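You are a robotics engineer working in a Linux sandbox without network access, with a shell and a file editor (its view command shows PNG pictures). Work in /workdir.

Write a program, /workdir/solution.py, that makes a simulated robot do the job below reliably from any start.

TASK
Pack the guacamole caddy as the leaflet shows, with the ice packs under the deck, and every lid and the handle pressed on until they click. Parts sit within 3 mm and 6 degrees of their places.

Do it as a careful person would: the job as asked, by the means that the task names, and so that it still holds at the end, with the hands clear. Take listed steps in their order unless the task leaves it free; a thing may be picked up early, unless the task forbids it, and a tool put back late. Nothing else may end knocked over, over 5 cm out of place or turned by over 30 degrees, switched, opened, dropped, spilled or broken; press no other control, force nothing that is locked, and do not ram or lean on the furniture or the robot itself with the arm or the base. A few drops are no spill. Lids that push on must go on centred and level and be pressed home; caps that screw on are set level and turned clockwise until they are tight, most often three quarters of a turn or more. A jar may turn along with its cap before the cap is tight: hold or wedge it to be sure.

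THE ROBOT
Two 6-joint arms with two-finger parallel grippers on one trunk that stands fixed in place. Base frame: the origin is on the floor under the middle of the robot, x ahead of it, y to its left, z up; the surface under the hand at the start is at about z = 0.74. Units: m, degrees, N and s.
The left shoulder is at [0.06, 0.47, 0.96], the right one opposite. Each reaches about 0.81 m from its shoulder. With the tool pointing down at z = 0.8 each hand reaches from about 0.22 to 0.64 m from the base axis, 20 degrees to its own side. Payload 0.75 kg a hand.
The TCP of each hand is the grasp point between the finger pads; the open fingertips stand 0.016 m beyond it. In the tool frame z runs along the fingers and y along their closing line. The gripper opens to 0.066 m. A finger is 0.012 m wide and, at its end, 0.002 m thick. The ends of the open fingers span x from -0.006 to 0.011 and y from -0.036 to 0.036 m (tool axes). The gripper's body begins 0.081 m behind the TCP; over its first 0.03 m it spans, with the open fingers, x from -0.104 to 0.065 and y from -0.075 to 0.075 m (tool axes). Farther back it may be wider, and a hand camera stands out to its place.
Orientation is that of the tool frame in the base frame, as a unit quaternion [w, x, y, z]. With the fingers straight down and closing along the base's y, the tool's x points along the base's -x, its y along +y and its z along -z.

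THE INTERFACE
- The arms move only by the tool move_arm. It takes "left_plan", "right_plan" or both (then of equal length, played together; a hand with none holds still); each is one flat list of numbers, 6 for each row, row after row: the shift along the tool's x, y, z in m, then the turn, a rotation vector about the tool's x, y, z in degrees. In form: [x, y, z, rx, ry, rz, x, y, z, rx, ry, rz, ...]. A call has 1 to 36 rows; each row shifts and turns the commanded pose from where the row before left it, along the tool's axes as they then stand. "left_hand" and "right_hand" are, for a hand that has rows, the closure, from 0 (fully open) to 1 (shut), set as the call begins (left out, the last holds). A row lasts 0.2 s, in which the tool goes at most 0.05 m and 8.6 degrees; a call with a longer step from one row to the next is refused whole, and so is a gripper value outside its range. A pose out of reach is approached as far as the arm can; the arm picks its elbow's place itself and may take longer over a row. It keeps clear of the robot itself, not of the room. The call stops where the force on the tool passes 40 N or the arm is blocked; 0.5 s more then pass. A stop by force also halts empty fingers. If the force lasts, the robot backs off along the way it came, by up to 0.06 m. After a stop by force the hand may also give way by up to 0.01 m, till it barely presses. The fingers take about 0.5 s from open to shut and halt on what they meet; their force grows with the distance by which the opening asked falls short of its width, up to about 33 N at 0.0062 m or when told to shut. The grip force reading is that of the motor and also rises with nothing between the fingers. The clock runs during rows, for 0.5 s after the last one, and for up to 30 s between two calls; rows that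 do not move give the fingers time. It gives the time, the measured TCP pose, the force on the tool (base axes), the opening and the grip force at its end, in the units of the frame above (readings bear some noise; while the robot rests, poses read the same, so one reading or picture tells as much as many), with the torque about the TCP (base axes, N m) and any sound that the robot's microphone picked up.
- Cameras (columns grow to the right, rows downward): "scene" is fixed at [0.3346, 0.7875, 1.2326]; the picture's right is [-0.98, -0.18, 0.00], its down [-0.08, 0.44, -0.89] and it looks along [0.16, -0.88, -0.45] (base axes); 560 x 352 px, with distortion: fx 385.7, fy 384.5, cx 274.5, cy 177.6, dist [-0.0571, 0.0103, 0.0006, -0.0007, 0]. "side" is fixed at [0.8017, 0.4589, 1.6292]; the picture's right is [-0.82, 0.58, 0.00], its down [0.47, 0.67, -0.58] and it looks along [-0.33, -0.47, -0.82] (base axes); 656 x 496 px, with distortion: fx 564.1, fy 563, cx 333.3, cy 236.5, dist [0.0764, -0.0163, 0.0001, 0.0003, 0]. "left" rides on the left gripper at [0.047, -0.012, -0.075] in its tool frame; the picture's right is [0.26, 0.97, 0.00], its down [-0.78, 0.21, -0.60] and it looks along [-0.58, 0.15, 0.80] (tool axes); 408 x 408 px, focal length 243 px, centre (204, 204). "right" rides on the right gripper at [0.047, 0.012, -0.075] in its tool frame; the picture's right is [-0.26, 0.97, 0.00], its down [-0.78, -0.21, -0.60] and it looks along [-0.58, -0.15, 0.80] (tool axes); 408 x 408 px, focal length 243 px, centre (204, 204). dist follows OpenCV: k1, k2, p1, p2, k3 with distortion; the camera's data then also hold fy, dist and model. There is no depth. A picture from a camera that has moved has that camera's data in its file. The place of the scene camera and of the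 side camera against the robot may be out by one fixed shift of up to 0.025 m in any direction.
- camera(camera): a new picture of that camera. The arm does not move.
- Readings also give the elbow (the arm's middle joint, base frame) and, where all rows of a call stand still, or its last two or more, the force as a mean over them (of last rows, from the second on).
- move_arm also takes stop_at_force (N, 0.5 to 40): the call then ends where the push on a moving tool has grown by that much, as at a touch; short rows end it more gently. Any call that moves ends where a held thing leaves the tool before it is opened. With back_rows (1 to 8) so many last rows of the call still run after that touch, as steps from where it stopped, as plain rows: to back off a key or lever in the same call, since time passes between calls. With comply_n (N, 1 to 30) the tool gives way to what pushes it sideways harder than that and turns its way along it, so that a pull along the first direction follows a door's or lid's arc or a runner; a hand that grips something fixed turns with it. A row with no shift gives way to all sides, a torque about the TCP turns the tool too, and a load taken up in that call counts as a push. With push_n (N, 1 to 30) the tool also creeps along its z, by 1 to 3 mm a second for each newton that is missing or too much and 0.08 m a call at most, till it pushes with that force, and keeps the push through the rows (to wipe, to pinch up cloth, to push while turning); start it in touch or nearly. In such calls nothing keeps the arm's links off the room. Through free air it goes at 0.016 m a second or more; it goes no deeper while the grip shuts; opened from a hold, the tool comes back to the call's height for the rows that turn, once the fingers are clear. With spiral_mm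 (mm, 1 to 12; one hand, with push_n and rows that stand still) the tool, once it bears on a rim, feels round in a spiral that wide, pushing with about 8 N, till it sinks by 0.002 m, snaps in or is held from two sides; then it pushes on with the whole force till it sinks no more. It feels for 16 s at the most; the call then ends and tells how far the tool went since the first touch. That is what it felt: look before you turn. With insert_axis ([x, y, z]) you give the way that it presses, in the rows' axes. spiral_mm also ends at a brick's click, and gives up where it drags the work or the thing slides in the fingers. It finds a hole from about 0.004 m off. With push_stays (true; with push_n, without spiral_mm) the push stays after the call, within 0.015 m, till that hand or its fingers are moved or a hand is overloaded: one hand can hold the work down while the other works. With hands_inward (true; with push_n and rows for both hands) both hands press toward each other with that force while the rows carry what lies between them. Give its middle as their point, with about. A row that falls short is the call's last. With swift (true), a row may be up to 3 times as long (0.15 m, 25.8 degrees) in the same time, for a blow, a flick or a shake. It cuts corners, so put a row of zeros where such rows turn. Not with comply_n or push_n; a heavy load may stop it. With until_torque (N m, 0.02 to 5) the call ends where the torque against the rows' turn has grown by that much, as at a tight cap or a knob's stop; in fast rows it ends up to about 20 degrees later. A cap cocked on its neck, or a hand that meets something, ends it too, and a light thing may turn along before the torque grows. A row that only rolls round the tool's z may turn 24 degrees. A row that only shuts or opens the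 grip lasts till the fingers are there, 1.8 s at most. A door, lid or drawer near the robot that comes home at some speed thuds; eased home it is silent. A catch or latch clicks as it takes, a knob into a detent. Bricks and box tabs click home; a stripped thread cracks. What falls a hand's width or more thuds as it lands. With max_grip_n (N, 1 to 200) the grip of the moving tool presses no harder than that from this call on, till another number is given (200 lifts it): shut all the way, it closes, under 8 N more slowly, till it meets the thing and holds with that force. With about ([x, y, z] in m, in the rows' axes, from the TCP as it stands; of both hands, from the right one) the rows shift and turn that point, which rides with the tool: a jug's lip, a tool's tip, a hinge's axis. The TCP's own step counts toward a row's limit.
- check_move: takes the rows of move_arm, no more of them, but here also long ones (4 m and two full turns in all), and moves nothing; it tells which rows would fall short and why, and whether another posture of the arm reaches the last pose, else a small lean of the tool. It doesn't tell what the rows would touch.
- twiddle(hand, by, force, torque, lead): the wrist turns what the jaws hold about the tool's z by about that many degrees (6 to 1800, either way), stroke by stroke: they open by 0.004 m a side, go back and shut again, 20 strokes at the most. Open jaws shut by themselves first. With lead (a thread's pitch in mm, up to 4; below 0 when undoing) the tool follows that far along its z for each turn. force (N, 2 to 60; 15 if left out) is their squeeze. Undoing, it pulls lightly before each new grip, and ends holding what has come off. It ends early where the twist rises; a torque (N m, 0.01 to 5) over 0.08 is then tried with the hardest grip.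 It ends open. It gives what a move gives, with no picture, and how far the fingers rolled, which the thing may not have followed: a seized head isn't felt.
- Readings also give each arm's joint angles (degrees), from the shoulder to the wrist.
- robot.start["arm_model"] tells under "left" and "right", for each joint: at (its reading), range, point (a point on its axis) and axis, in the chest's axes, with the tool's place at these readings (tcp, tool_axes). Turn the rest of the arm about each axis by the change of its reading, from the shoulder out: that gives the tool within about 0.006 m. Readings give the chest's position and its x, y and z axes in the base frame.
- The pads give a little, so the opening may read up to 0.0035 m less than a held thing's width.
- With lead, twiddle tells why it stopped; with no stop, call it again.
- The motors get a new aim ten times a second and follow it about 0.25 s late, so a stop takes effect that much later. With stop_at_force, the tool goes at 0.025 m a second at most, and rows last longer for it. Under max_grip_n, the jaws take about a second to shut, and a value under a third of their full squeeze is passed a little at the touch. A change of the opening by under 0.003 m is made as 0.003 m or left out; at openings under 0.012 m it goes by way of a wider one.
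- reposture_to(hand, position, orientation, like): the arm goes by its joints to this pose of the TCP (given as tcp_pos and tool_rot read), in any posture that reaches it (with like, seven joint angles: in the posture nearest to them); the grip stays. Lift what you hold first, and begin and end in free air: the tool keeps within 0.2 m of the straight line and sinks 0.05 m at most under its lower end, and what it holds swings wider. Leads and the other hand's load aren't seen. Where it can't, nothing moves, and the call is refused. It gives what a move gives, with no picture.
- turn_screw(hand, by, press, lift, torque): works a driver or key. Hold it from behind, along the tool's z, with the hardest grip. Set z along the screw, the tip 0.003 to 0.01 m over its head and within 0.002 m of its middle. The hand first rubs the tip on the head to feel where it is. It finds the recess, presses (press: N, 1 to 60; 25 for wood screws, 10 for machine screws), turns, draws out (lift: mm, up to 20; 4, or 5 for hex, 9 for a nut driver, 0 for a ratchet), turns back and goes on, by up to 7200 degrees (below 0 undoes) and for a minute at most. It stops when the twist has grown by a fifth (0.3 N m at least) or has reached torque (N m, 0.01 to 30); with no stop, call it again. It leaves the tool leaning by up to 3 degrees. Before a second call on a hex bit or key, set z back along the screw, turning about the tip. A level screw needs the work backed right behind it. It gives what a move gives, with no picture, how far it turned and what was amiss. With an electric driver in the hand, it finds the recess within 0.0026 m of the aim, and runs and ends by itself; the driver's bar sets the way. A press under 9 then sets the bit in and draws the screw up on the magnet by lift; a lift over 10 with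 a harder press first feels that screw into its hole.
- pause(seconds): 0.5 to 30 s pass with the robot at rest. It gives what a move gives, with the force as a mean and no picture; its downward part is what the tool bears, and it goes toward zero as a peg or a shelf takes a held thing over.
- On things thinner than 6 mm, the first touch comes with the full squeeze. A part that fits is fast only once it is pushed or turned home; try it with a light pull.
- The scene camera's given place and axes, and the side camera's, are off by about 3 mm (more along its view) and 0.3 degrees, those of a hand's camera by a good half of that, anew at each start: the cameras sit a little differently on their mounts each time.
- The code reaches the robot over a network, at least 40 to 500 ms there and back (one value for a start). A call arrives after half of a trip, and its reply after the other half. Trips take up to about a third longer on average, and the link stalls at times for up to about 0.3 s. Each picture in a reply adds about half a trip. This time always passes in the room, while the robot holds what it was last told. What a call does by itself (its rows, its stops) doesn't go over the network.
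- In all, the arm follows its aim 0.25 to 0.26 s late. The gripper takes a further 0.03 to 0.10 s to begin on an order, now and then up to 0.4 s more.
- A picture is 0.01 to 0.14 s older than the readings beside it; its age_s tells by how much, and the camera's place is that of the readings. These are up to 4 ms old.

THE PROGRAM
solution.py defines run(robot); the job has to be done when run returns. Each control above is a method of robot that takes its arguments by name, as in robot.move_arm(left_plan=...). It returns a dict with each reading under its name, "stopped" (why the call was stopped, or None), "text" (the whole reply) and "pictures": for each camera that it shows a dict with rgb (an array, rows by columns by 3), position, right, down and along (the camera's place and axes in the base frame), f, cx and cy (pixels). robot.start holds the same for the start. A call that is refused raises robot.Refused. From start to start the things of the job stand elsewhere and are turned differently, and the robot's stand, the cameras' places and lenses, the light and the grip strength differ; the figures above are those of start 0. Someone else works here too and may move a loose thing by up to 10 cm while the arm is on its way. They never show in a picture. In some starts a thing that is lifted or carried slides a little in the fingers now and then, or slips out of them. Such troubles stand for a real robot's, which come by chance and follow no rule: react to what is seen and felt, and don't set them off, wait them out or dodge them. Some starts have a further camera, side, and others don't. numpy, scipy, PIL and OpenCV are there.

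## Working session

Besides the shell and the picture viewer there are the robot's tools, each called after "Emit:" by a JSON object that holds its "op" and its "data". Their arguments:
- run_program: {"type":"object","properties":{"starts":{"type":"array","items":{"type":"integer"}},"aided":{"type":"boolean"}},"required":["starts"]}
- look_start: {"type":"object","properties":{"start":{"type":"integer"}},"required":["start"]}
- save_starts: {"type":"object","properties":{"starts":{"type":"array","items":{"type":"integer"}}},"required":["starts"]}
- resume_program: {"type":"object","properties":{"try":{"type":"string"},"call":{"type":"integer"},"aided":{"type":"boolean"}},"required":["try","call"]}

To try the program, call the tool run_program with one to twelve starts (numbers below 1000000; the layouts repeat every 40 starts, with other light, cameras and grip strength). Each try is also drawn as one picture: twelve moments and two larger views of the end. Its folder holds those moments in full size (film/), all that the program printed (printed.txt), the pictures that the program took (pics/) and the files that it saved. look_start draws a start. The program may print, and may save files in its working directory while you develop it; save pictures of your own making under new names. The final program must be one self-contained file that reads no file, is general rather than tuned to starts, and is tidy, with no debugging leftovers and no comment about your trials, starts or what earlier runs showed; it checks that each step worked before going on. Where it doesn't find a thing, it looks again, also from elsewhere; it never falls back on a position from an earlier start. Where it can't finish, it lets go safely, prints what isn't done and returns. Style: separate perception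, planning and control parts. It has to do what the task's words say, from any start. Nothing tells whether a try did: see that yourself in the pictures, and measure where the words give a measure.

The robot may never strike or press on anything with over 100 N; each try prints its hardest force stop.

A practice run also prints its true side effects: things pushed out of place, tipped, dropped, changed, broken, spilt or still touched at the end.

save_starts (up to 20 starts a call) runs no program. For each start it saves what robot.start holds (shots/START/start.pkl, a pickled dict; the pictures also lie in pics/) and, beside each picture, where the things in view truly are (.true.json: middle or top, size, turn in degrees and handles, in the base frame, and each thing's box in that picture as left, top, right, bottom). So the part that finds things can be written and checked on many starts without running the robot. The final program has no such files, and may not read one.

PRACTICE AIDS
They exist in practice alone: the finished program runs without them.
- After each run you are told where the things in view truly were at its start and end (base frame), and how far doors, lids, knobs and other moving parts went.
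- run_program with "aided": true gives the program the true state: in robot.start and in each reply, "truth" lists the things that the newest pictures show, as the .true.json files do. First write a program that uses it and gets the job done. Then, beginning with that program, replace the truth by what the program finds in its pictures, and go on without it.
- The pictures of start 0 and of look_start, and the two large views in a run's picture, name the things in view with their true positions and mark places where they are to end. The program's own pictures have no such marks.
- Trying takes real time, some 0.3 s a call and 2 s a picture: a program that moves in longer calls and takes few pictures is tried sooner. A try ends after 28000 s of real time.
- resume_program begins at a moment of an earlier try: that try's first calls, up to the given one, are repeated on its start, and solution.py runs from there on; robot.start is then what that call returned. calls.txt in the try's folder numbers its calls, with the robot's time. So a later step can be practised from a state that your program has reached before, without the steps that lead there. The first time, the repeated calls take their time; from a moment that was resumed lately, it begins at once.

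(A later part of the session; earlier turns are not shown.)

Emit:
{"op": "run_program", "data": {"starts": [0,1], "aided": true}}

```text
start 0: the program ran to its end; ended at 319 s after 168 calls; force stops 0; side effects: none; picture: runs/008_start0/film.png
truly, at the start (base frame, m): blue ice pack middle [0.489, 0.295, 0.761], turned -26.0 degrees; blue ice pack middle [0.465, 0.118, 0.761], turned -20.0 degrees; white cup deck middle [0.65, 0.195, 0.765], turned -90.0 degrees; guacamole tub middle [0.459, -0.057, 0.777], turned 67.0 degrees; red tomato cup middle [0.63, -0.305, 0.777], turned -90.0 degrees; purple onion cup middle [0.712, -0.305, 0.777], turned -90.0 degrees; green cilantro cup middle [0.648, -0.418, 0.777], turned 2.0 degrees; yellow corn cup middle [0.712, -0.39, 0.777], turned -90.0 degrees; orange chili shaker middle [0.59, -0.455, 0.8], turned -90.0 degrees; green tub cover middle [0.472, -0.178, 0.764], turned 0.0 degrees; white cup lid middle [0.546, -0.305, 0.764], turned -90.0 degrees; white cup lid middle [0.546, -0.392, 0.764], turned -90.0 degrees; white cup lid middle [0.416, -0.299, 0.761], turned 38.0 degrees; white cup lid middle [0.414, -0.433, 0.761], turned -99.0 degrees; carrying handle middle [0.59, -0.508, 0.825], turned 0.0 degrees; teal caddy base middle [0.62, -0.1, 0.78], turned -90.0 degrees
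truly, at the end (base frame, m): blue ice pack middle [0.489, 0.295, 0.761], turned -26.0 degrees; blue ice pack middle [0.465, 0.118, 0.761], turned -20.0 degrees; white cup deck middle [0.65, 0.195, 0.765], turned -90.0 degrees; guacamole tub middle [0.374, -0.083, 0.77], turned 32.0 degrees; red tomato cup middle [0.63, -0.305, 0.777], turned -90.0 degrees; purple onion cup middle [0.712, -0.305, 0.777], turned -90.0 degrees; green cilantro cup middle [0.648, -0.418, 0.777], turned 2.0 degrees; yellow corn cup middle [0.712, -0.39, 0.777], turned -90.0 degrees; orange chili shaker middle [0.59, -0.455, 0.8], turned -90.0 degrees; green tub cover middle [0.442, -0.198, 0.764], turned 30.0 degrees; white cup lid middle [0.546, -0.305, 0.764], turned -90.0 degrees; white cup lid middle [0.546, -0.392, 0.764], turned -90.0 degrees; white cup lid middle [0.416, -0.299, 0.761], turned 38.0 degrees; white cup lid middle [0.414, -0.433, 0.761], turned -99.0 degrees; carrying handle middle [0.59, -0.508, 0.825], turned 0.0 degrees; teal caddy base middle [0.512, -0.097, 0.78], turned -58.0 degrees
10 [ 4.   7.8 12.3] [0.28, -0.13, 0.0] dq [ 0.05 -0.09  0.18 -0.46 -0.02  0.4 ] lead [-0.05  1.92  1.02  1.18  1.08 -0.45] [ 0.  -0.9  0.  -0.2 -0.2 -0. ]
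F 20 [ 8.1 13.7 19.4] [0.3, -0.19, 0.01] dq [-0.07 -0.1   0.08  0.11  0.29  0.14] lead [ 0.07  3.08  1.83  1.21  1.54 -0.19] [-0.1 -1.3  0.3 -0.2  0.2 -0.3]
F 30 [12.7 17.6 25.7] [0.39, -0.19, 0.0] dq [-0.13 -0.14  0.14  0.22  0.29  0.83] lead [ 0.13  4.25  2.49  1.69  2.3  -0.88] [ 0.  -1.7  0.3 -0.   0.4 -1.1]
F 20 [ 7.5 12.6 19. ] [0.33, -0.18, -0.01] dq [-0.12 -0.18  0.22  0.26  0.24  0.56] lead [ 0.12  3.15  1.7   1.05  1.59 -0.61] [-0.3 -1.8  0.3 -0.   0.4 -0.8]
F 10 [ 3.9  8.9 13.2] [0.09, -0.03, -0.08] dq [ 0.02 -0.16  0.24 -0.25  0.19  0.61] lead [-0.02  2.    0.97  0.97  0.87 -0.66] [-0.5 -1.6  0.2 -0.2  0.1 -0.4]
F 0 [0.1 3.  7.3] [0.03, -0.04, -0.03] dq [ 0.06 -0.14  0.22 -0.25  0.23 -0.12] lead [-0.06  0.84  0.28  0.37  0.07  0.07] [-0.8 -1.5  0.1 -0.4 -0.1  0.3]
j 0 1 [ 7.6  5.8 14.3] [0.25, -0.21, 0.03] dq [ 0.07 -0.18  0.24 -0.4   0.35  0.04] lead [ 0.93  2.59  1.32  1.41  1.1  -0.09]
j 0 -1 [ 0.3 11.1 15. ] [0.3, -0.07, 0.0] dq [-0.15 -0.1   0.1   0.46  0.52  0.15] lead [-0.85  2.5   1.47  0.56  0.92 -0.2 ]
j 0 0 [ 5.7 11.8 15.7] [0.07, 0.01, -0.04] dq [-0.14 -0.06 -0.01  0.43  0.77  0.33] lead [ 0.14  2.47  1.58  0.59  0.68 -0.38]
j 1 1 [ 5.   7.9 21.6] [0.12, -0.03, -0.04] dq [-0.09 -0.06  0.    0.16  0.74  0.43] lead [ 0.09  3.47  1.56  0.86  0.71 -0.48]
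j 1 -1 [ 5.6  8.9 12. ] [0.26, -0.11, -0.02] dq [-0.11 -0.21  0.17  0.27  1.12  0.3 ] lead [ 0.11  1.61  1.39  0.74  0.32 -0.35]
j 1 0 [ 4.1  7.8 19.7] [-0.06, 0.11, -0.02] dq [-0.09 -0.27  0.31  0.12  0.96  0.44] lead [ 0.09  2.67  1.25  0.89  0.49 -0.49]
j 2 1 [ 8.9 14.8 19. ] [0.08, 0.01, -0.05] dq [-0.08 -0.38  0.59 -0.03  0.54  0.6 ] lead [ 0.08  2.78  1.97  1.05  0.9  -0.65]
j 2 -1 [-0.7 -0.3 15.9] [0.1, 0.04, -0.03] dq [-0.08 -0.18  0.1   0.15  1.25  0.31] lead [ 0.08  2.58  0.47  0.86  0.2  -0.36]
j 2 0 [ 4.4  8.2 21.8] [-0.1, 0.11, -0.07] dq [-0.1  -0.25  0.27  0.16  0.98  0.3 ] lead [ 0.1   2.65  1.29  0.86  0.47 -0.35]
j 4 1 [ 7.  11.7 15.8] [0.28, -0.13, 0.02] dq [-0.07 -0.27  0.29  0.05  1.05  0.15] lead [ 0.07  2.68  1.27  0.96  1.4  -0.2 ]
j 4 -1 [-1.1  1.3 25. ] [-0.2, 0.2, -0.04] dq [-0.08 -0.31  0.46  0.04  0.77  0.16] lead [ 0.08  2.72  1.11  0.97 -0.32 -0.21]
j 4 0 [ 2.5  6.2 17.7] [0.18, -0.07, -0.02] dq [-0.07 -0.35  0.5   0.04  0.76  0.17] lead [ 0.07  2.75  1.06  0.98  0.69 -0.22]
width 0.0027
[ 3.5  2.2 -0.6]

start 1: the program ran to its end; ended at 289 s after 168 calls; force stops 0; side effects: none; picture: runs/008_start1/film.png
truly, at the start (base frame, m): blue ice pack middle [0.463, 0.254, 0.761], turned 162.0 degrees; blue ice pack middle [0.439, 0.142, 0.761], turned -88.0 degrees; white cup deck middle [0.65, 0.195, 0.765], turned -90.0 degrees; guacamole tub middle [0.441, 0.035, 0.777], turned 4.0 degrees; red tomato cup middle [0.63, -0.305, 0.777], turned -90.0 degrees; purple onion cup middle [0.712, -0.305, 0.777], turned -90.0 degrees; green cilantro cup middle [0.63, -0.39, 0.777], turned -90.0 degrees; yellow corn cup middle [0.712, -0.39, 0.777], turned -90.0 degrees; orange chili shaker middle [0.59, -0.455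, 0.8], turned -90.0 degrees; green tub cover middle [0.472, -0.178, 0.764], turned 0.0 degrees; white cup lid middle [0.546, -0.305, 0.764], turned -90.0 degrees; white cup lid middle [0.546, -0.392, 0.764], turned -90.0 degrees; white cup lid middle [0.459, -0.305, 0.764], turned -90.0 degrees; white cup lid middle [0.459, -0.392, 0.764], turned -90.0 degrees; carrying handle middle [0.59, -0.508, 0.825], turned 0.0 degrees; long walnut board middle [0.59, -0.1, 0.758], turned -90.0 degrees
truly, at the end (base frame, m): blue ice pack middle [0.463, 0.254, 0.761], turned 162.0 degrees; blue ice pack middle [0.439, 0.142, 0.761], turned -88.0 degrees; white cup deck middle [0.65, 0.195, 0.765], turned -90.0 degrees; guacamole tub middle [0.383, 0.042, 0.765], turned -18.0 degrees; red tomato cup middle [0.63, -0.305, 0.777], turned -90.0 degrees; purple onion cup middle [0.712, -0.305, 0.777], turned -90.0 degrees; green cilantro cup middle [0.63, -0.39, 0.777], turned -90.0 degrees; yellow corn cup middle [0.712, -0.39, 0.777], turned -90.0 degrees; orange chili shaker middle [0.59, -0.455, 0.8], turned -90.0 degrees; green tub cover middle [0.441, -0.201, 0.764], turned 31.0 degrees; white cup lid middle [0.546, -0.305, 0.764], turned -90.0 degrees; white cup lid middle [0.546, -0.392, 0.764], turned -90.0 degrees; white cup lid middle [0.459, -0.305, 0.764], turned -90.0 degrees; white cup lid middle [0.459, -0.392, 0.764], turned -90.0 degrees; carrying handle middle [0.59, -0.508, 0.825], turned 0.0 degrees; teal caddy base middle [0.509, -0.1, 0.78], turned -56.0 degrees
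.1]
F 10 [ 5.5  9.2 15.5] [0.04, -0.05, 0.04] dq [ 0.11 -0.05  0.06 -0.47  0.08  0.45] lead [-0.11  1.89  1.15  1.19  0.98 -0.5 ] [-0.2 -0.3  0.2 -0.2 -0.2 -0. ]
F 20 [ 9.5 13.3 19.3] [0.31, -0.19, 0.01] dq [-0.03 -0.03 -0.05  0.05  0.35  0.43] lead [ 0.03  3.    1.96  1.29  1.47 -0.48] [-0.1 -0.8  0.2 -0.1  0.2 -0.5]
F 30 [12.  16.8 26.4] [0.38, -0.22, 0.04] dq [-0.14 -0.06 -0.04  0.53  0.56  0.47] lead [ 0.14  4.17  2.66  1.41  2.02 -0.52] [-0.4 -1.5  0.2 -0.1  0.6 -1. ]
F 20 [ 8.1  9.7 19.8] [0.31, -0.14, -0.04] dq [-0.1  -0.08  0.01  0.39  0.61  0.51] lead [ 0.1   3.05  1.91  0.94  1.21 -0.56] [-0.7 -1.8  0.1 -0.2  0.6 -0.9]
F 10 [ 3.9  4.8 13.2] [0.2, -0.08, -0.04] dq [ 0.04 -0.02 -0.11 -0.13  0.81  0.61] lead [-0.04  1.86  1.31  0.86  0.25 -0.66] [-0.8 -1.7  0.1 -0.5  0.3 -0.5]
F 0 [ 0.4 -1.   7.6] [0.04, 0.0, -0.02] dq [ 0.26 -0.09  0.03 -0.83  0.65  0.99] lead [-0.26  0.79  0.47  0.95 -0.35 -1.04] [-1.3 -1.4  0.3 -0.7 -0.1 -0.2]
j 0 1 [11.5  7.4 20.3] [-0.02, -0.07, -0.02] dq [ 0.28 -0.1   0.02 -0.95  0.74  0.94] lead [ 0.72  2.51  1.54  1.98  0.7  -0.99]
j 0 -1 [ 5.7 13.5 20.2] [0.02, 0.03, 0.03] dq [ 0.11 -0.17  0.21 -0.34  0.4   0.97] lead [-1.11  2.58  1.35  1.37  1.04 -1.02]
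j 0 0 [ 8.3 12.3 17.5] [0.11, -0.03, -0.09] dq [ 0.11 -0.19  0.24 -0.34  0.39  0.96] lead [-0.11  2.59  1.32  1.37  1.05 -1.01]
j 1 1 [ 5.4  6.8 22.3] [0.17, -0.13, -0.02] dq [ 0.07 -0.22  0.31 -0.19  0.27  0.82] lead [-0.07  3.62  1.25  1.22  1.17 -0.87]
j 1 -1 [ 7.9 12.1 13.3] [0.13, -0.02, 0.01] dq [ 0.07 -0.24  0.35 -0.2   0.24  0.83] lead [-0.07  1.64  1.21  1.23  1.2  -0.88]
j 1 0 [ 6.1  9.  15.9] [0.25, -0.12, -0.04] dq [ 0.05 -0.21  0.27 -0.02  0.38  0.56] lead [-0.05  2.62  1.29  1.05  1.06 -0.61]
j 2 1 [10.7 16.7 19.1] [0.06, -0.01, -0.05] dq [ 0.03 -0.36  0.67 -0.15 -0.13  0.53] lead [-0.03  2.77  1.89  1.18  1.57 -0.58]
j 2 -1 [-0.5 -2.1 20. ] [-0.03, 0.05, 0.07] dq [-0.04 -0.02 -0.19  0.33  1.12  0.07] lead [ 0.04  2.42  0.75  0.7   0.32 -0.12]
j 2 0 [ 3.7  7.7 23.7] [-0.1, 0.05, 0.0] dq [-0.05 -0.1   0.    0.33  0.85  0.07] lead [ 0.05  2.5   1.56  0.7   0.59 -0.12]
j 4 1 [ 6.  12.6 17.9] [0.24, -0.14, -0.03] dq [-0.05 -0.11 -0.03  0.35  1.05 -0.06] lead [0.05 2.51 1.59 0.68 1.39 0.01]
j 4 -1 [ 1.1  1.  24.6] [-0.15, 0.1, 0.0] dq [-0.09 -0.13  0.05  0.5   0.92 -0.2 ] lead [ 0.09  2.53  1.52  0.54 -0.48  0.15]
j 4 0 [ 4.1  6.4 24.1] [-0.11, 0.07, -0.04] dq [-0.13 -0.17  0.14  0.65  0.78 -0.35] lead [0.13 2.58 1.42 0.39 0.66 0.3 ]
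width 0.0027
[ 4.5  2.5 -0.3]
```

```bash
cd /workdir; ls -la --time-style=full-iso runs/*/log.pkl
```

```text
-rw-r--r-- 1 agent agent    25253 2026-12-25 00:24:37.000295175 +0000 runs/004_start0/log.pkl
-rw-r--r-- 1 agent agent  8705112 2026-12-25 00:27:26.491462926 +0000 runs/005_start0/log.pkl
-rw-r--r-- 1 agent agent 20283634 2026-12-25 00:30:32.023454594 +0000 runs/006_start0/log.pkl
-rw-r--r-- 1 agent agent 11367859 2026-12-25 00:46:04.679412710 +0000 runs/007_start0/log.pkl
-rw-r--r-- 1 agent agent  8373388 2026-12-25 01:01:47.499370369 +0000 runs/008_start0/log.pkl
-rw-r--r-- 1 agent agent  8373300 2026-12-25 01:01:09.847372060 +0000 runs/008_start1/log.pkl
```

```bash
cd /workdir; head -125 runs/008_start0/printed.txt | cut -c1-200; head -72 runs/008_start1/printed.txt | cut -c1-100 | awk '{printf "%s | ", $0} NR%7==1{print ""}'
```

```text
[25.77 10.35 86.71 -0.06 83.61 25.66] [-55.31  33.56  49.85  -0.08  97.48 -55.21]
0 line [ 0.7  1.1 -0.2 -0.3 -0.2 -0.1] 0.516
   trim [-0.8 -0.4  0.3 -0.8  0.2 -0. ]
   trim [ 0.7 -1.1 -0.6 -1.   0.  -0.5]
   trim [ 0.3  0.1 -1.8 -0.4 -0.2 -0.1]
   down [-0.2 -0.3  3.3 -0.6 -0.  -0.1]
   down [-0.1 -0.1  0.4 -0.2 -0.3 -0.2]
   down [-0.1  0.5  1.2 -0.2 -0.  -0.3]
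1 line [-0.9  1.5  1.   0.1 -0.1 -0. ] 0.539
   trim [-0.8  0.7  0.  -0.2 -0.1  0.1]
   trim [-0.7  0.7  0.3 -0.2 -0.2  0.1]
   trim [-0.1 -0.3  0.3 -0.3 -0.4 -0.4]
   down [-0.1 -0.3  0.4 -0.6  0.   0.2]
   down [ 1.5  0.8  2.9 -0.1 -0.8 -0. ]
   down [-0.7  0.1  0.3 -0.6  0.3 -0. ]
2 line [-0.6 -1.7  0.5 -0.  -0.  -0.2] 0.509
   trim [ 0.  -0.2 -0.7  0.3 -0.1  0.3]
   trim [-0.2  0.5 -0.4  0.6 -0.1  0.2]
   trim [-0.2 -0.2 -0.6  0.3 -0.2  0.3]
   down [ 0.3  0.2 -0.1  0.3 -0.  -0.1]
   down [ 0.5 -0.3 -0.7 -0.   0.1 -0.2]
   down [ 0.4 -0.   1.1 -0.1  0.2 -0.2]
3 line [-0.5  0.8 -0.5 -0.2  0.1  0.2] 0.468
   trim [-1.1 -0.2 -0.3 -0.4  0.1 -0.2]
   trim [-0.1  0.   0.1 -0.4  0.  -0.1]
   trim [-0.4  0.5  0.3 -0.1  0.1 -0.1]
   down [ 0.7  0.8  0.4 -0.4 -0.   0. ]
   down [-0.6 -0.4 -0.4 -0.4 -0.1 -0.2]
   down [ 1.1  0.8  1.7 -0.1 -0.4 -0.1]
4 line [-0.3  0.3 -0.6 -0.   0.1  0.2] 0.56
   trim [-0.3  0.2 -0.8  0.   0.2  0.3]
   trim [ 0.8  1.3  2.7  0.2 -0.2 -0.1]
   trim [ 0.2 -0.1  3.3 -0.1  0.2 -0. ]
   down [ 0.  -0.5 -2.8 -0.4  0.3  0.1]
   down [ 0.9  0.  -0.1 -0.2 -0.2 -0. ]
   down [-0.4 -0.8 -2.  -0.1 -0.2  0. ]
5 line [-0.1  1.2  1.9  0.2 -0.3  0.3] 0.473
   trim [ 0.8 -0.3  1.7 -0.2 -0.4 -0.3]
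   trim [ 0.  -0.4  0.9 -0.1 -0.3 -0.2]
   trim [-0.3 -0.4 -0.8 -0.3 -0.4  0.1]
   down [-0.5 -0.2 -0.2 -0.2 -0.2  0.1]
   down [ 0.2  0.1  0.5 -0.2 -0.2 -0.2]
   down [-0.6 -0.2 -1.9 -0.5  0.4 -0.1]
6 line [-1.6  0.5 -0.8  0.   0.3  0. ] 0.494
   trim [-0.5 -0.3 -0.3 -0.2 -0.   0.1]
   trim [-0.4 -0.2 -0.1 -0.2 -0.   0.1]
   trim [-0.1  0.2  0.  -0.  -0.2  0.1]
   down [ 0.4  0.4  0.1 -0.1 -0.1 -0. ]
   down [-0.7 -0.6  0.2 -0.6  0.5 -0.2]
   down [-0.9 -0.2  0.3 -0.3  0.1 -0.2]
7 line [ 0.3 -1.6  1.3 -0.1  0.   0.1] 0.505
   trim [ 0.2 -0.7 -1.  -0.2  0.4  0. ]
   trim [ 0.8  0.2  0.1  0.1  0.2 -0.1]
   trim [0.1 0.3 0.3 0.1 0.4 0.4]
   down [1.1 1.2 1.2 0.5 0.1 0.1]
   down [ 0.4  0.  -0.1  0.3  0.1  0.1]
   down [ 0.8  0.1  1.7  0.1  0.2 -0.1]
8 line [ 1.1  0.1  3.1  0.3 -0.3 -0.3] 0.549
   trim [-0.3 -0.5 -2.  -0.1  0.4 -0. ]
   trim [0.2 0.4 1.2 0.3 0.1 0.3]
   trim [-0.3  0.2  0.8  0.3  0.2  0.3]
   down [ 0.2  0.  -1.5 -0.1  0.7  0.1]
   down [-0.3  0.   0.3  0.2  0.1  0.1]
   down [0.3 0.5 2.9 0.2 0.1 0.2]
9 line [-0.9 -0.8  1.9 -0.   0.1  0.1] 0.477
   trim [-0.2 -0.4  1.1  0.2 -0.1 -0.2]
   trim [-0.9 -0.   0.6  0.1 -0.   0.2]
   trim [ 0.5  0.4  0.6  0.4 -0.2 -0.2]
   down [ 0.3 -0.3 -1.7 -0.4  0.1 -0.2]
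   down [-0.8 -1.5  2.8 -0.6  0.4  0.1]
   down [ 0.2 -0.  -1.   0.  -0.   0.1]
z 0.775 0.7749 [-0.2  0.   1.8]
z 0.765 0.7647 [1.1 0.9 1.7]
z 0.76 0.7611 [ 1.2 -0.4  1.6]
z 0.755 0.7563 [ 1.2 -0.4  9.4]
z 0.75 0.7562 [-8.5 -7.2 19.3]
tau per N [0.   0.36 0.18 0.   0.   0.  ] [ 0.17  0.6   0.01  0.18 -0.39  0.35] [-0.07  0.12 -0.22 -0.12 -0.01 -0.2 ]
F 0 [3.2 5.  6.5] [-0.05, 0.06, -0.01] dq [ 0.01 -0.04  0.05 -0.   -0.01  0.01] lead [-0.01  0.74  0.45  0.   -0.01 -0.06] [-0.2 -0.1  0.1  0.  -0.  -0. ]
F 5 [5.4 6.9 6.1] [0.03, 0.06, -0.07] dq [ 0.06 -0.04  0.05 -0.19  0.03  0.21] lead [-0.06  1.14  0.67  0.2  -0.05 -0.26] [-0.3 -0.2  0.1 -0.1 -0.  -0. ]
F 10 [ 5.3  6.9 14.2] [-0.07, 0.11, -0.03] dq [ 0.07 -0.09  0.16 -0.26 -0.13  0.28] lead [-0.07  1.58  0.78  0.28  0.12 -0.33] [-0.3 -0.3  0.1 -0.1 -0.1 -0. ]
F 20 [ 7.   6.1 16.4] [0.1, -0.05, 0.0] dq [ 0.02 -0.17  0.29 -0.14 -0.34  0.1 ] lead [-0.02  2.45  1.09  0.18  0.33 -0.15] [-0.3 -0.4  0.2  0.1 -0.2  0. ]
F 30 [ 9.2  7.4 29.2] [-0.15, 0.17, -0.03] dq [-0.07 -0.19  0.33  0.05 -0.4  -0.26] lead [0.07 3.26 1.49 0.01 0.4  0.21] [-0.2 -0.6  0.2  0.2 -0.2  0.1]
F 20 [ 5.7  6.5 18.4] [0.09, -0.03, -0.04] dq [-0.03 -0.23  0.43 -0.02 -0.56 -0.05] lead [ 0.03  2.51  0.96  0.06  0.55 -0.  ] [-0.3 -0.5  0.2  0.2 -0.3  0. ]
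F 10 [2.6 3.1 8.4] [0.14, -0.1, -0.04] dq [ 0.05 -0.14  0.24 -0.26 -0.16  0.26] lead [-0.05  1.63  0.7   0.28  0.15 -0.31] [-0.5 -0.6  0.2 -0.1 -0.1 -0. ]
F 0 [1.  1.  5.7] [-0.01, -0.02, -0.01] dq [ 0.07 -0.12  0.22 -0.26 -0.17  0.27] lead [-0.07  0.82  0.28  0.26  0.14 -0.32] [-0.5 -0.5  0.1 -0.1 -0.1 -0. ]
j 0 1 [ 8.   0.5 19.6] [-0.18, 0.13, -0.02] dq [ 0.19 -0.16  0.27 -0.7  -0.21  0.04] lead [ 0.81  2.04  0.9   0.73  0.2  -0.09]
j 0 -1 [ 2.8 10.4 16.9] [0.0, 0.17, -0.01] dq [-0.25 -0.11  0.27  0.56 -0.27 -0.24] lead [-0.75  1.99  0.9  -0.53  0.26  0.19]
j 0 0 [ 4.7  4.5 11.4] [0.07, -0.13, 0.0] dq [-0.02 -0.14  0.28 -0.07 -0.26  0.  ] lead [ 0.02  2.02  0.88  0.1   0.25 -0.05]
j 1 1 [ 2.9  3.6 22.1] [0.01, 0.1, -0.02] dq [ 0.11 -0.14  0.29 -0.51 -0.29  0.5 ] lead [-0.11  3.02  0.87  0.55  0.28 -0.55]
j 1 -1 [4.5 4.8 6.8] [0.07, -0.03, 0.01] dq [ 0.13 -0.12  0.29 -0.51 -0.31  0.52] lead [-0.13  1.01  0.87  0.55  0.3  -0.57]
j 1 0 [ 4.   2.7 12.2] [0.1, -0.06, -0.01] dq [ 0.13 -0.14  0.29 -0.51 -0.29  0.41] lead [-0.13  2.02  0.87  0.55  0.28 -0.46]
j 2 1 [11.2 10.1 15.2] [0.01, 0.05, -0.03] dq [ 0.07 -0.21  0.44 -0.4  -0.52  0.25] lead [-0.07  2.09  1.72  0.43  0.51 -0.3 ]
j 2 -1 [-0.6  0.8 11.4] [0.05, -0.04, 0.01] dq [ 0.05 -0.1   0.24 -0.26 -0.21  0.01] lead [-0.05  1.98 -0.07  0.29  0.2  -0.06]
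j 2 0 [ 6.2  6.3 12.4] [0.03, -0.03, 0.02] dq [ 0.04 -0.12  0.25 -0.26 -0.2  -0.  ] lead [-0.04  2.    0.91  0.29  0.19 -0.05]
j 4 1 [ 9.   8.4 11.9] [0.15, -0.11, -0.02] dq [ 0.07 -0.12  0.35 -0.44 -0.26  0.29] lead [-0.07  2.    0.82  0.48  1.25 -0.34]
j 4 -1 [ 1.7  2.7 20.8] [-0.14, 0.25, 0.01] dq [-0.02 -0.08  0.29 -0.19 -0.18 -0.11] lead [ 0.02  1.96  0.87  0.22 -0.83  0.06]
j 4 0 [ 5.6  4.4 17.3] [-0.05, 0.16, -0.04] dq [ 0.03 -0.16  0.47 -0.33 -0.48  0.04] lead [-0.03  2.04  0.69  0.36  0.47 -0.09]
z 0.775 0.7747 [-1.8 -3.3  1.1]
z 0.765 0.7647 [1.3 0.7 1.8]
z 0.76 0.7598 [-1.8 -3.9  0.5]
z 0.755 0.7566 [-0.6 -2.3 11.7]
z 0.75 0.7565 [-7.2 -8.5 16.2]
tau per N [0.   0.53 0.28 0.01 0.05 0.  ] [ 0.04  0.12  0.16  0.73 -0.44 -0.34] [-0.05  0.06 -0.14  0.03  0.1  -0.13]
F 0 [1.1 3.1 5.5] [0.19, -0.07, 0.0] dq [ 0.15 -0.08  0.14 -0.72  0.01  0.43] lead [-0.15  0.78  0.36  0.84  0.29 -0.48] [-0.2 -0.5  0.2 -0.3 -0.4  0.2]
F 5 [ 3.5  8.1 12.5] [-0.04, 0.05, 0.02] dq [ 0.07 -0.09  0.23 -0.5  -0.16 -0.02] lead [-0.07  1.36  0.62  0.92  0.84 -0.03] [ 0.  -0.7 -0.1 -0.2 -0.3  0.4]
F 10 [ 4.   7.8 12.3] [0.28, -0.13, 0.0] dq [ 0.05 -0.09  0.18 -0.46 -0.02  0.4 ] lead [-0.05  1.92  1.02  1.18  1.08 -0.45] [ 0.  -0.9  0.  -0.2 -0.2 -0. ]
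F 20 [ 8.1 13.7 19.4] [0.3, -0.19, 0.01] dq [-0.07 -0.1   0.08  0.11  0.29  0.14] lead [ 0.07  3.08  1.83  1.21  1.54 -0.19] [-0.1 -1.3  0.3 -0.2  0.2 -0.3]
F 30 [12.7 17.6 25.7] [0.39, -0.19, 0.0] dq [-0.13 -0.14  0.14  0.22  0.29  0.83] lead [ 0.13  4.25  2.49  1.69  2.3  -0.88] [ 0.  -1.7  0.3 -0.   0.4 -1.1]
F 20 [ 7.5 12.6 19. ] [0.33, -0.18, -0.01] dq [-0.12 -0.18  0.22  0.26  0.24  0.56] lead [ 0.12  3.15  1.7   1.05  1.59 -0.61] [-0.3 -1.8  0.3 -0.   0.4 -0.8]
F 10 [ 3.9  8.9 13.2] [0.09, -0.03, -0.08] dq [ 0.02 -0.16  0.24 -0.25  0.19  0.61] lead [-0.02  2.    0.97  0.97  0.87 -0.66] [-0.5 -1.6  0.2 -0.2  0.1 -0.4]
F 0 [0.1 3.  7.3] [0.03, -0.04, -0.03] dq [ 0.06 -0.14  0.22 -0.25  0.23 -0.12] lead [-0.06  0.84  0.28  0.37  0.07  0.07] [-0.8 -1.5  0.1 -0.4 -0.1  0.3]
j 0 1 [ 7.6  5.8 14.3] [0.25, -0.21, 0.03] dq [ 0.07 -0.18  0.24 -0.4   0.35  0.04] lead [ 0.93  2.59  1.32  1.41  1.1  -0.09]
j 0 -1 [ 0.3 11.1 15. ] [0.3, -0.07, 0.0] dq [-0.15 -0.1   0.1   0.46  0.52  0.15] lead [-0.85  2.5   1.47  0.56  0.92 -0.2 ]
j 0 0 [ 5.7 11.8 15.7] [0.07, 0.01, -0.04] dq [-0.14 -0.06 -0.01  0.43  0.77  0.33] lead [ 0.14  2.47  1.58  0.59  0.68 -0.38]
j 1 1 [ 5.   7.9 21.6] [0.12, -0.03, -0.04] dq [-0.09 -0.06  0.    0.16  0.74  0.43] lead [ 0.09  3.47  1.56  0.86  0.71 -0.48]
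j 1 -1 [ 5.6  8.9 12. ] [0.26, -0.11, -0.02] dq [-0.11 -0.21  0.17  0.27  1.12  0.3 ] lead [ 0.11  1.61  1.39  0.74  0.32 -0.35]
j 1 0 [ 4.1  7.8 19.7] [-0.06, 0.11, -0.02] dq [-0.09 -0.27  0.31  0.12  0.96  0.44] lead [ 0.09  2.67  1.25  0.89  0.49 -0.49]
j 2 1 [ 8.9 14.8 19. ] [0.08, 0.01, -0.05] dq [-0.08 -0.38  0.59 -0.03  0.54  0.6 ] lead [ 0.08  2.78  1.97  1.05  0.9  -0.65]
j 2 -1 [-0.7 -0.3 15.9] [0.1, 0.04, -0.03] dq [-0.08 -0.18  0.1   0.15  1.25  0.31] lead [ 0.08  2.58  0.47  0.86  0.2  -0.36]
j 2 0 [ 4.4  8.2 21.8] [-0.1, 0.11, -0.07] dq [-0.1  -0.25  0.27  0.16  0.98  0.3 ] lead [ 0.1   2.65  1.29  0.86  0.47 -0.35]
j 4 1 [ 7.  11.7 15.8] [0.28, -0.13, 0.02] dq [-0.07 -0.27  0.29  0.05  1.05  0.15] lead [ 0.07  2.68  1.27  0.96  1.4  -0.2 ]
j 4 -1 [-1.1  1.3 25. ] [-0.2, 0.2, -0.04] dq [-0.08 -0.31  0.46  0.04  0.77  0.16] lead [ 0.08  2.72  1.11  0.97 -0.32 -0.21]
j 4 0 [ 2.5  6.2 17.7] [0.18, -0.07, -0.02] dq [-0.07 -0.35  0.5   0.04  0.76  0.17] lead [ 0.07  2.75  1.06  0.98  0.69 -0.22]
width 0.0027
[ 3.5  2.2 -0.6]
[34.58  4.63 80.82 -0.12 95.19 34.45] [-54.88  31.89  50.62  -0.05  98.22 -54.77] | 
0 line [ 0.5  1.8 -0.7  0.   0.2  0.3] 0.516 |    trim [ 0.4 -0.6  0.1 -0.1 -0.  -0.4] |    trim [-0.7 -1.  -0.1 -0.5  0.1  0. ] |    trim [ 1.2  0.9  1.6  0.1 -0.3 -0.1] |    down [ 0.3 -0.1 -1.  -0.4  0.  -0.1] |    down [-1.  -1.6 -1.6 -0.5  0.   0. ] |    down [ 0.1 -0.5 -0.6 -0.1 -0.   0.1] | 
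1 line [-1.7  0.1  0.7 -0.2  0.3  0.2] 0.539 |    trim [ 0.8  0.3  1.6 -0.1 -0.4 -0.4] |    trim [-1.3 -0.8  1.9 -0.4  0.2  0.3] |    trim [ 0.   0.6 -1.5 -0.1  0.1 -0.1] |    down [-0.8 -0.  -0.2 -0.1  0.1 -0.1] |    down [ 0.6  0.4 -0.6 -0.2  0.  -0. ] |    down [ 1.6  1.3  3.9 -0.  -0.4 -0. ] | 
2 line [-1.4 -0.3  1.4 -0.2  0.1  0.2] 0.509 |    trim [ 0.3 -0.2  1.7  0.1 -0.4 -0.2] |    trim [-0.4  0.4 -1.   0.2  0.  -0.3] |    trim [ 1.2  1.3 -0.5  0.4 -0.5  0.1] |    down [-0.5 -0.9 -1.5 -0.3  0.3  0. ] |    down [ 1.5 -0.5  0.8  0.   0.2 -0. ] |    down [-1.2 -2.3 -2.3 -0.   0.5 -0. ] | 
3 line [ 1.  -1.1 -0.2 -0.1 -0.1 -0.1] 0.468 |    trim [ 0.6 -0.9 -0.1 -0.   0.1 -0.1] |    trim [ 0.2 -0.4  0.3 -0.   0.1  0. ] |    trim [ 0.3 -0.3  0.6 -0.   0.1  0. ] |    down [-0.   1.1  1.7  0.2  0.6 -0.2] |    down [ 0.1  0.1 -1.2  0.2  0.4  0.4] |    down [-0.1 -1.3  0.2 -0.   0.7  0.2] | 
4 line [-0.3  0.5 -0.6 -0.2 -0.1 -0.1] 0.559 |    trim [-0.4  0.4 -0.7 -0.2 -0.1 -0.1] |    trim [ 0.2  0.  -0.5 -0.4 -0.1 -0.2] |    trim [ 0.2 -0.1  1.3 -0.3 -0.1 -0.2] |    down [ 0.   0.2 -1.6 -0.3  0.  -0.2] |    down [-0.3  0.1  0.6 -0.2 -0.1 -0.1] |    down [ 0.2  0.7  2.2 -0.2 -0.1 -0.1] | 
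5 line [-0.5 -1.3  0.8  0.  -0.  -0.1] 0.473 |    trim [ 0.7  0.2 -0.5  0.4 -0.3 -0. ] |    trim [ 1.   0.5 -0.4  0.5 -0.4 -0. ] |    trim [-0.2 -0.5 -1.5  0.3 -0.2 -0.2] |    down [-0.2 -0.2 -0.5  0.3  0.1 -0. ] |    down [0.4 0.2 1.1 0.1 0.1 0.4] |    down [-0.2 -0.8 -2.3 -0.2  0.7 -0.1] | 
6 line [-0.9  2.2  1.  -0.1 -0.2  0.4] 0.494 |    trim [-0.2  0.3  0.8  0.4  0.1 -0.1] |    trim [-1.6 -0.1  0.2  0.1  0.5  0.1] |    trim [-1.1  0.3  0.5  0.2  0.4  0.2] |    down [-0.1 -0.6 -0.3 -0.2  0.7  0.2] |    down [ 2.  -0.   2.6  0.7  0.  -0. ] |    down [-0.8 -2.5 -0.7 -0.1  0.  -0.2] | 
7 line [-0.   0.1  0.  -0.1  0.  -0.1] 0.504 |    trim [ 0.4 -0.8 -0.1 -0.2  0.1 -0. ] |    trim [ 0.1 -0.1  0.5  0.2  0.2 -0. ] |    trim [ 0.1 -0.2  0.5  0.2  0.2 -0. ] |    down [ 1.1 -1.1  1.6  0.   0.4  0.2] |    down [ 1.9 -2.8 -1.9 -0.2  0.  -0.3] |    down [ 0.1  0.1 -2.2 -0.3  0.4 -0.1] | 
8 line [-1.   0.2  1.9 -0.2  0.  -0.1] 0.549 |    trim [-0.6  0.4  2.3 -0.2 -0.1 -0.1] |    trim [-0.4 -0.3  2.5 -0.5 -0.3  0. ] |    trim [ 0.3  0.8 -0.6 -0.3 -0.2 -0. ] |    down [ 0.2  1.   2.4 -0.3 -0.4 -0.4] |    down [-1.2  0.1 -1.9 -0.   0.1  0. ] |    down [ 0.   0.9  2.2  0.2 -0.2  0.1] | 
9 line [-0.6 -0.6 -0.2 -0.1  0.1 -0. ] 0.477 |    trim [-0.3 -0.6  0.2 -0.2 -0.1 -0.1] |    trim [ 0.2  0.8  0.7  0.1 -0.2 -0.1] |    trim [ 0.5 -0.2  0.8 -0.2 -0.3 -0.1] |    down [-0.2  0.6  0.9 -0.2  0.1 -0.2] |    down [-0.7 -0.3 -0.7 -0.3 -0.   0.1] |    down [ 0.  -0.2 -2.  -0.6  0.2  0.1] | 
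z 0.775 0.776 [-0.6  0.2  1.5] | 
```

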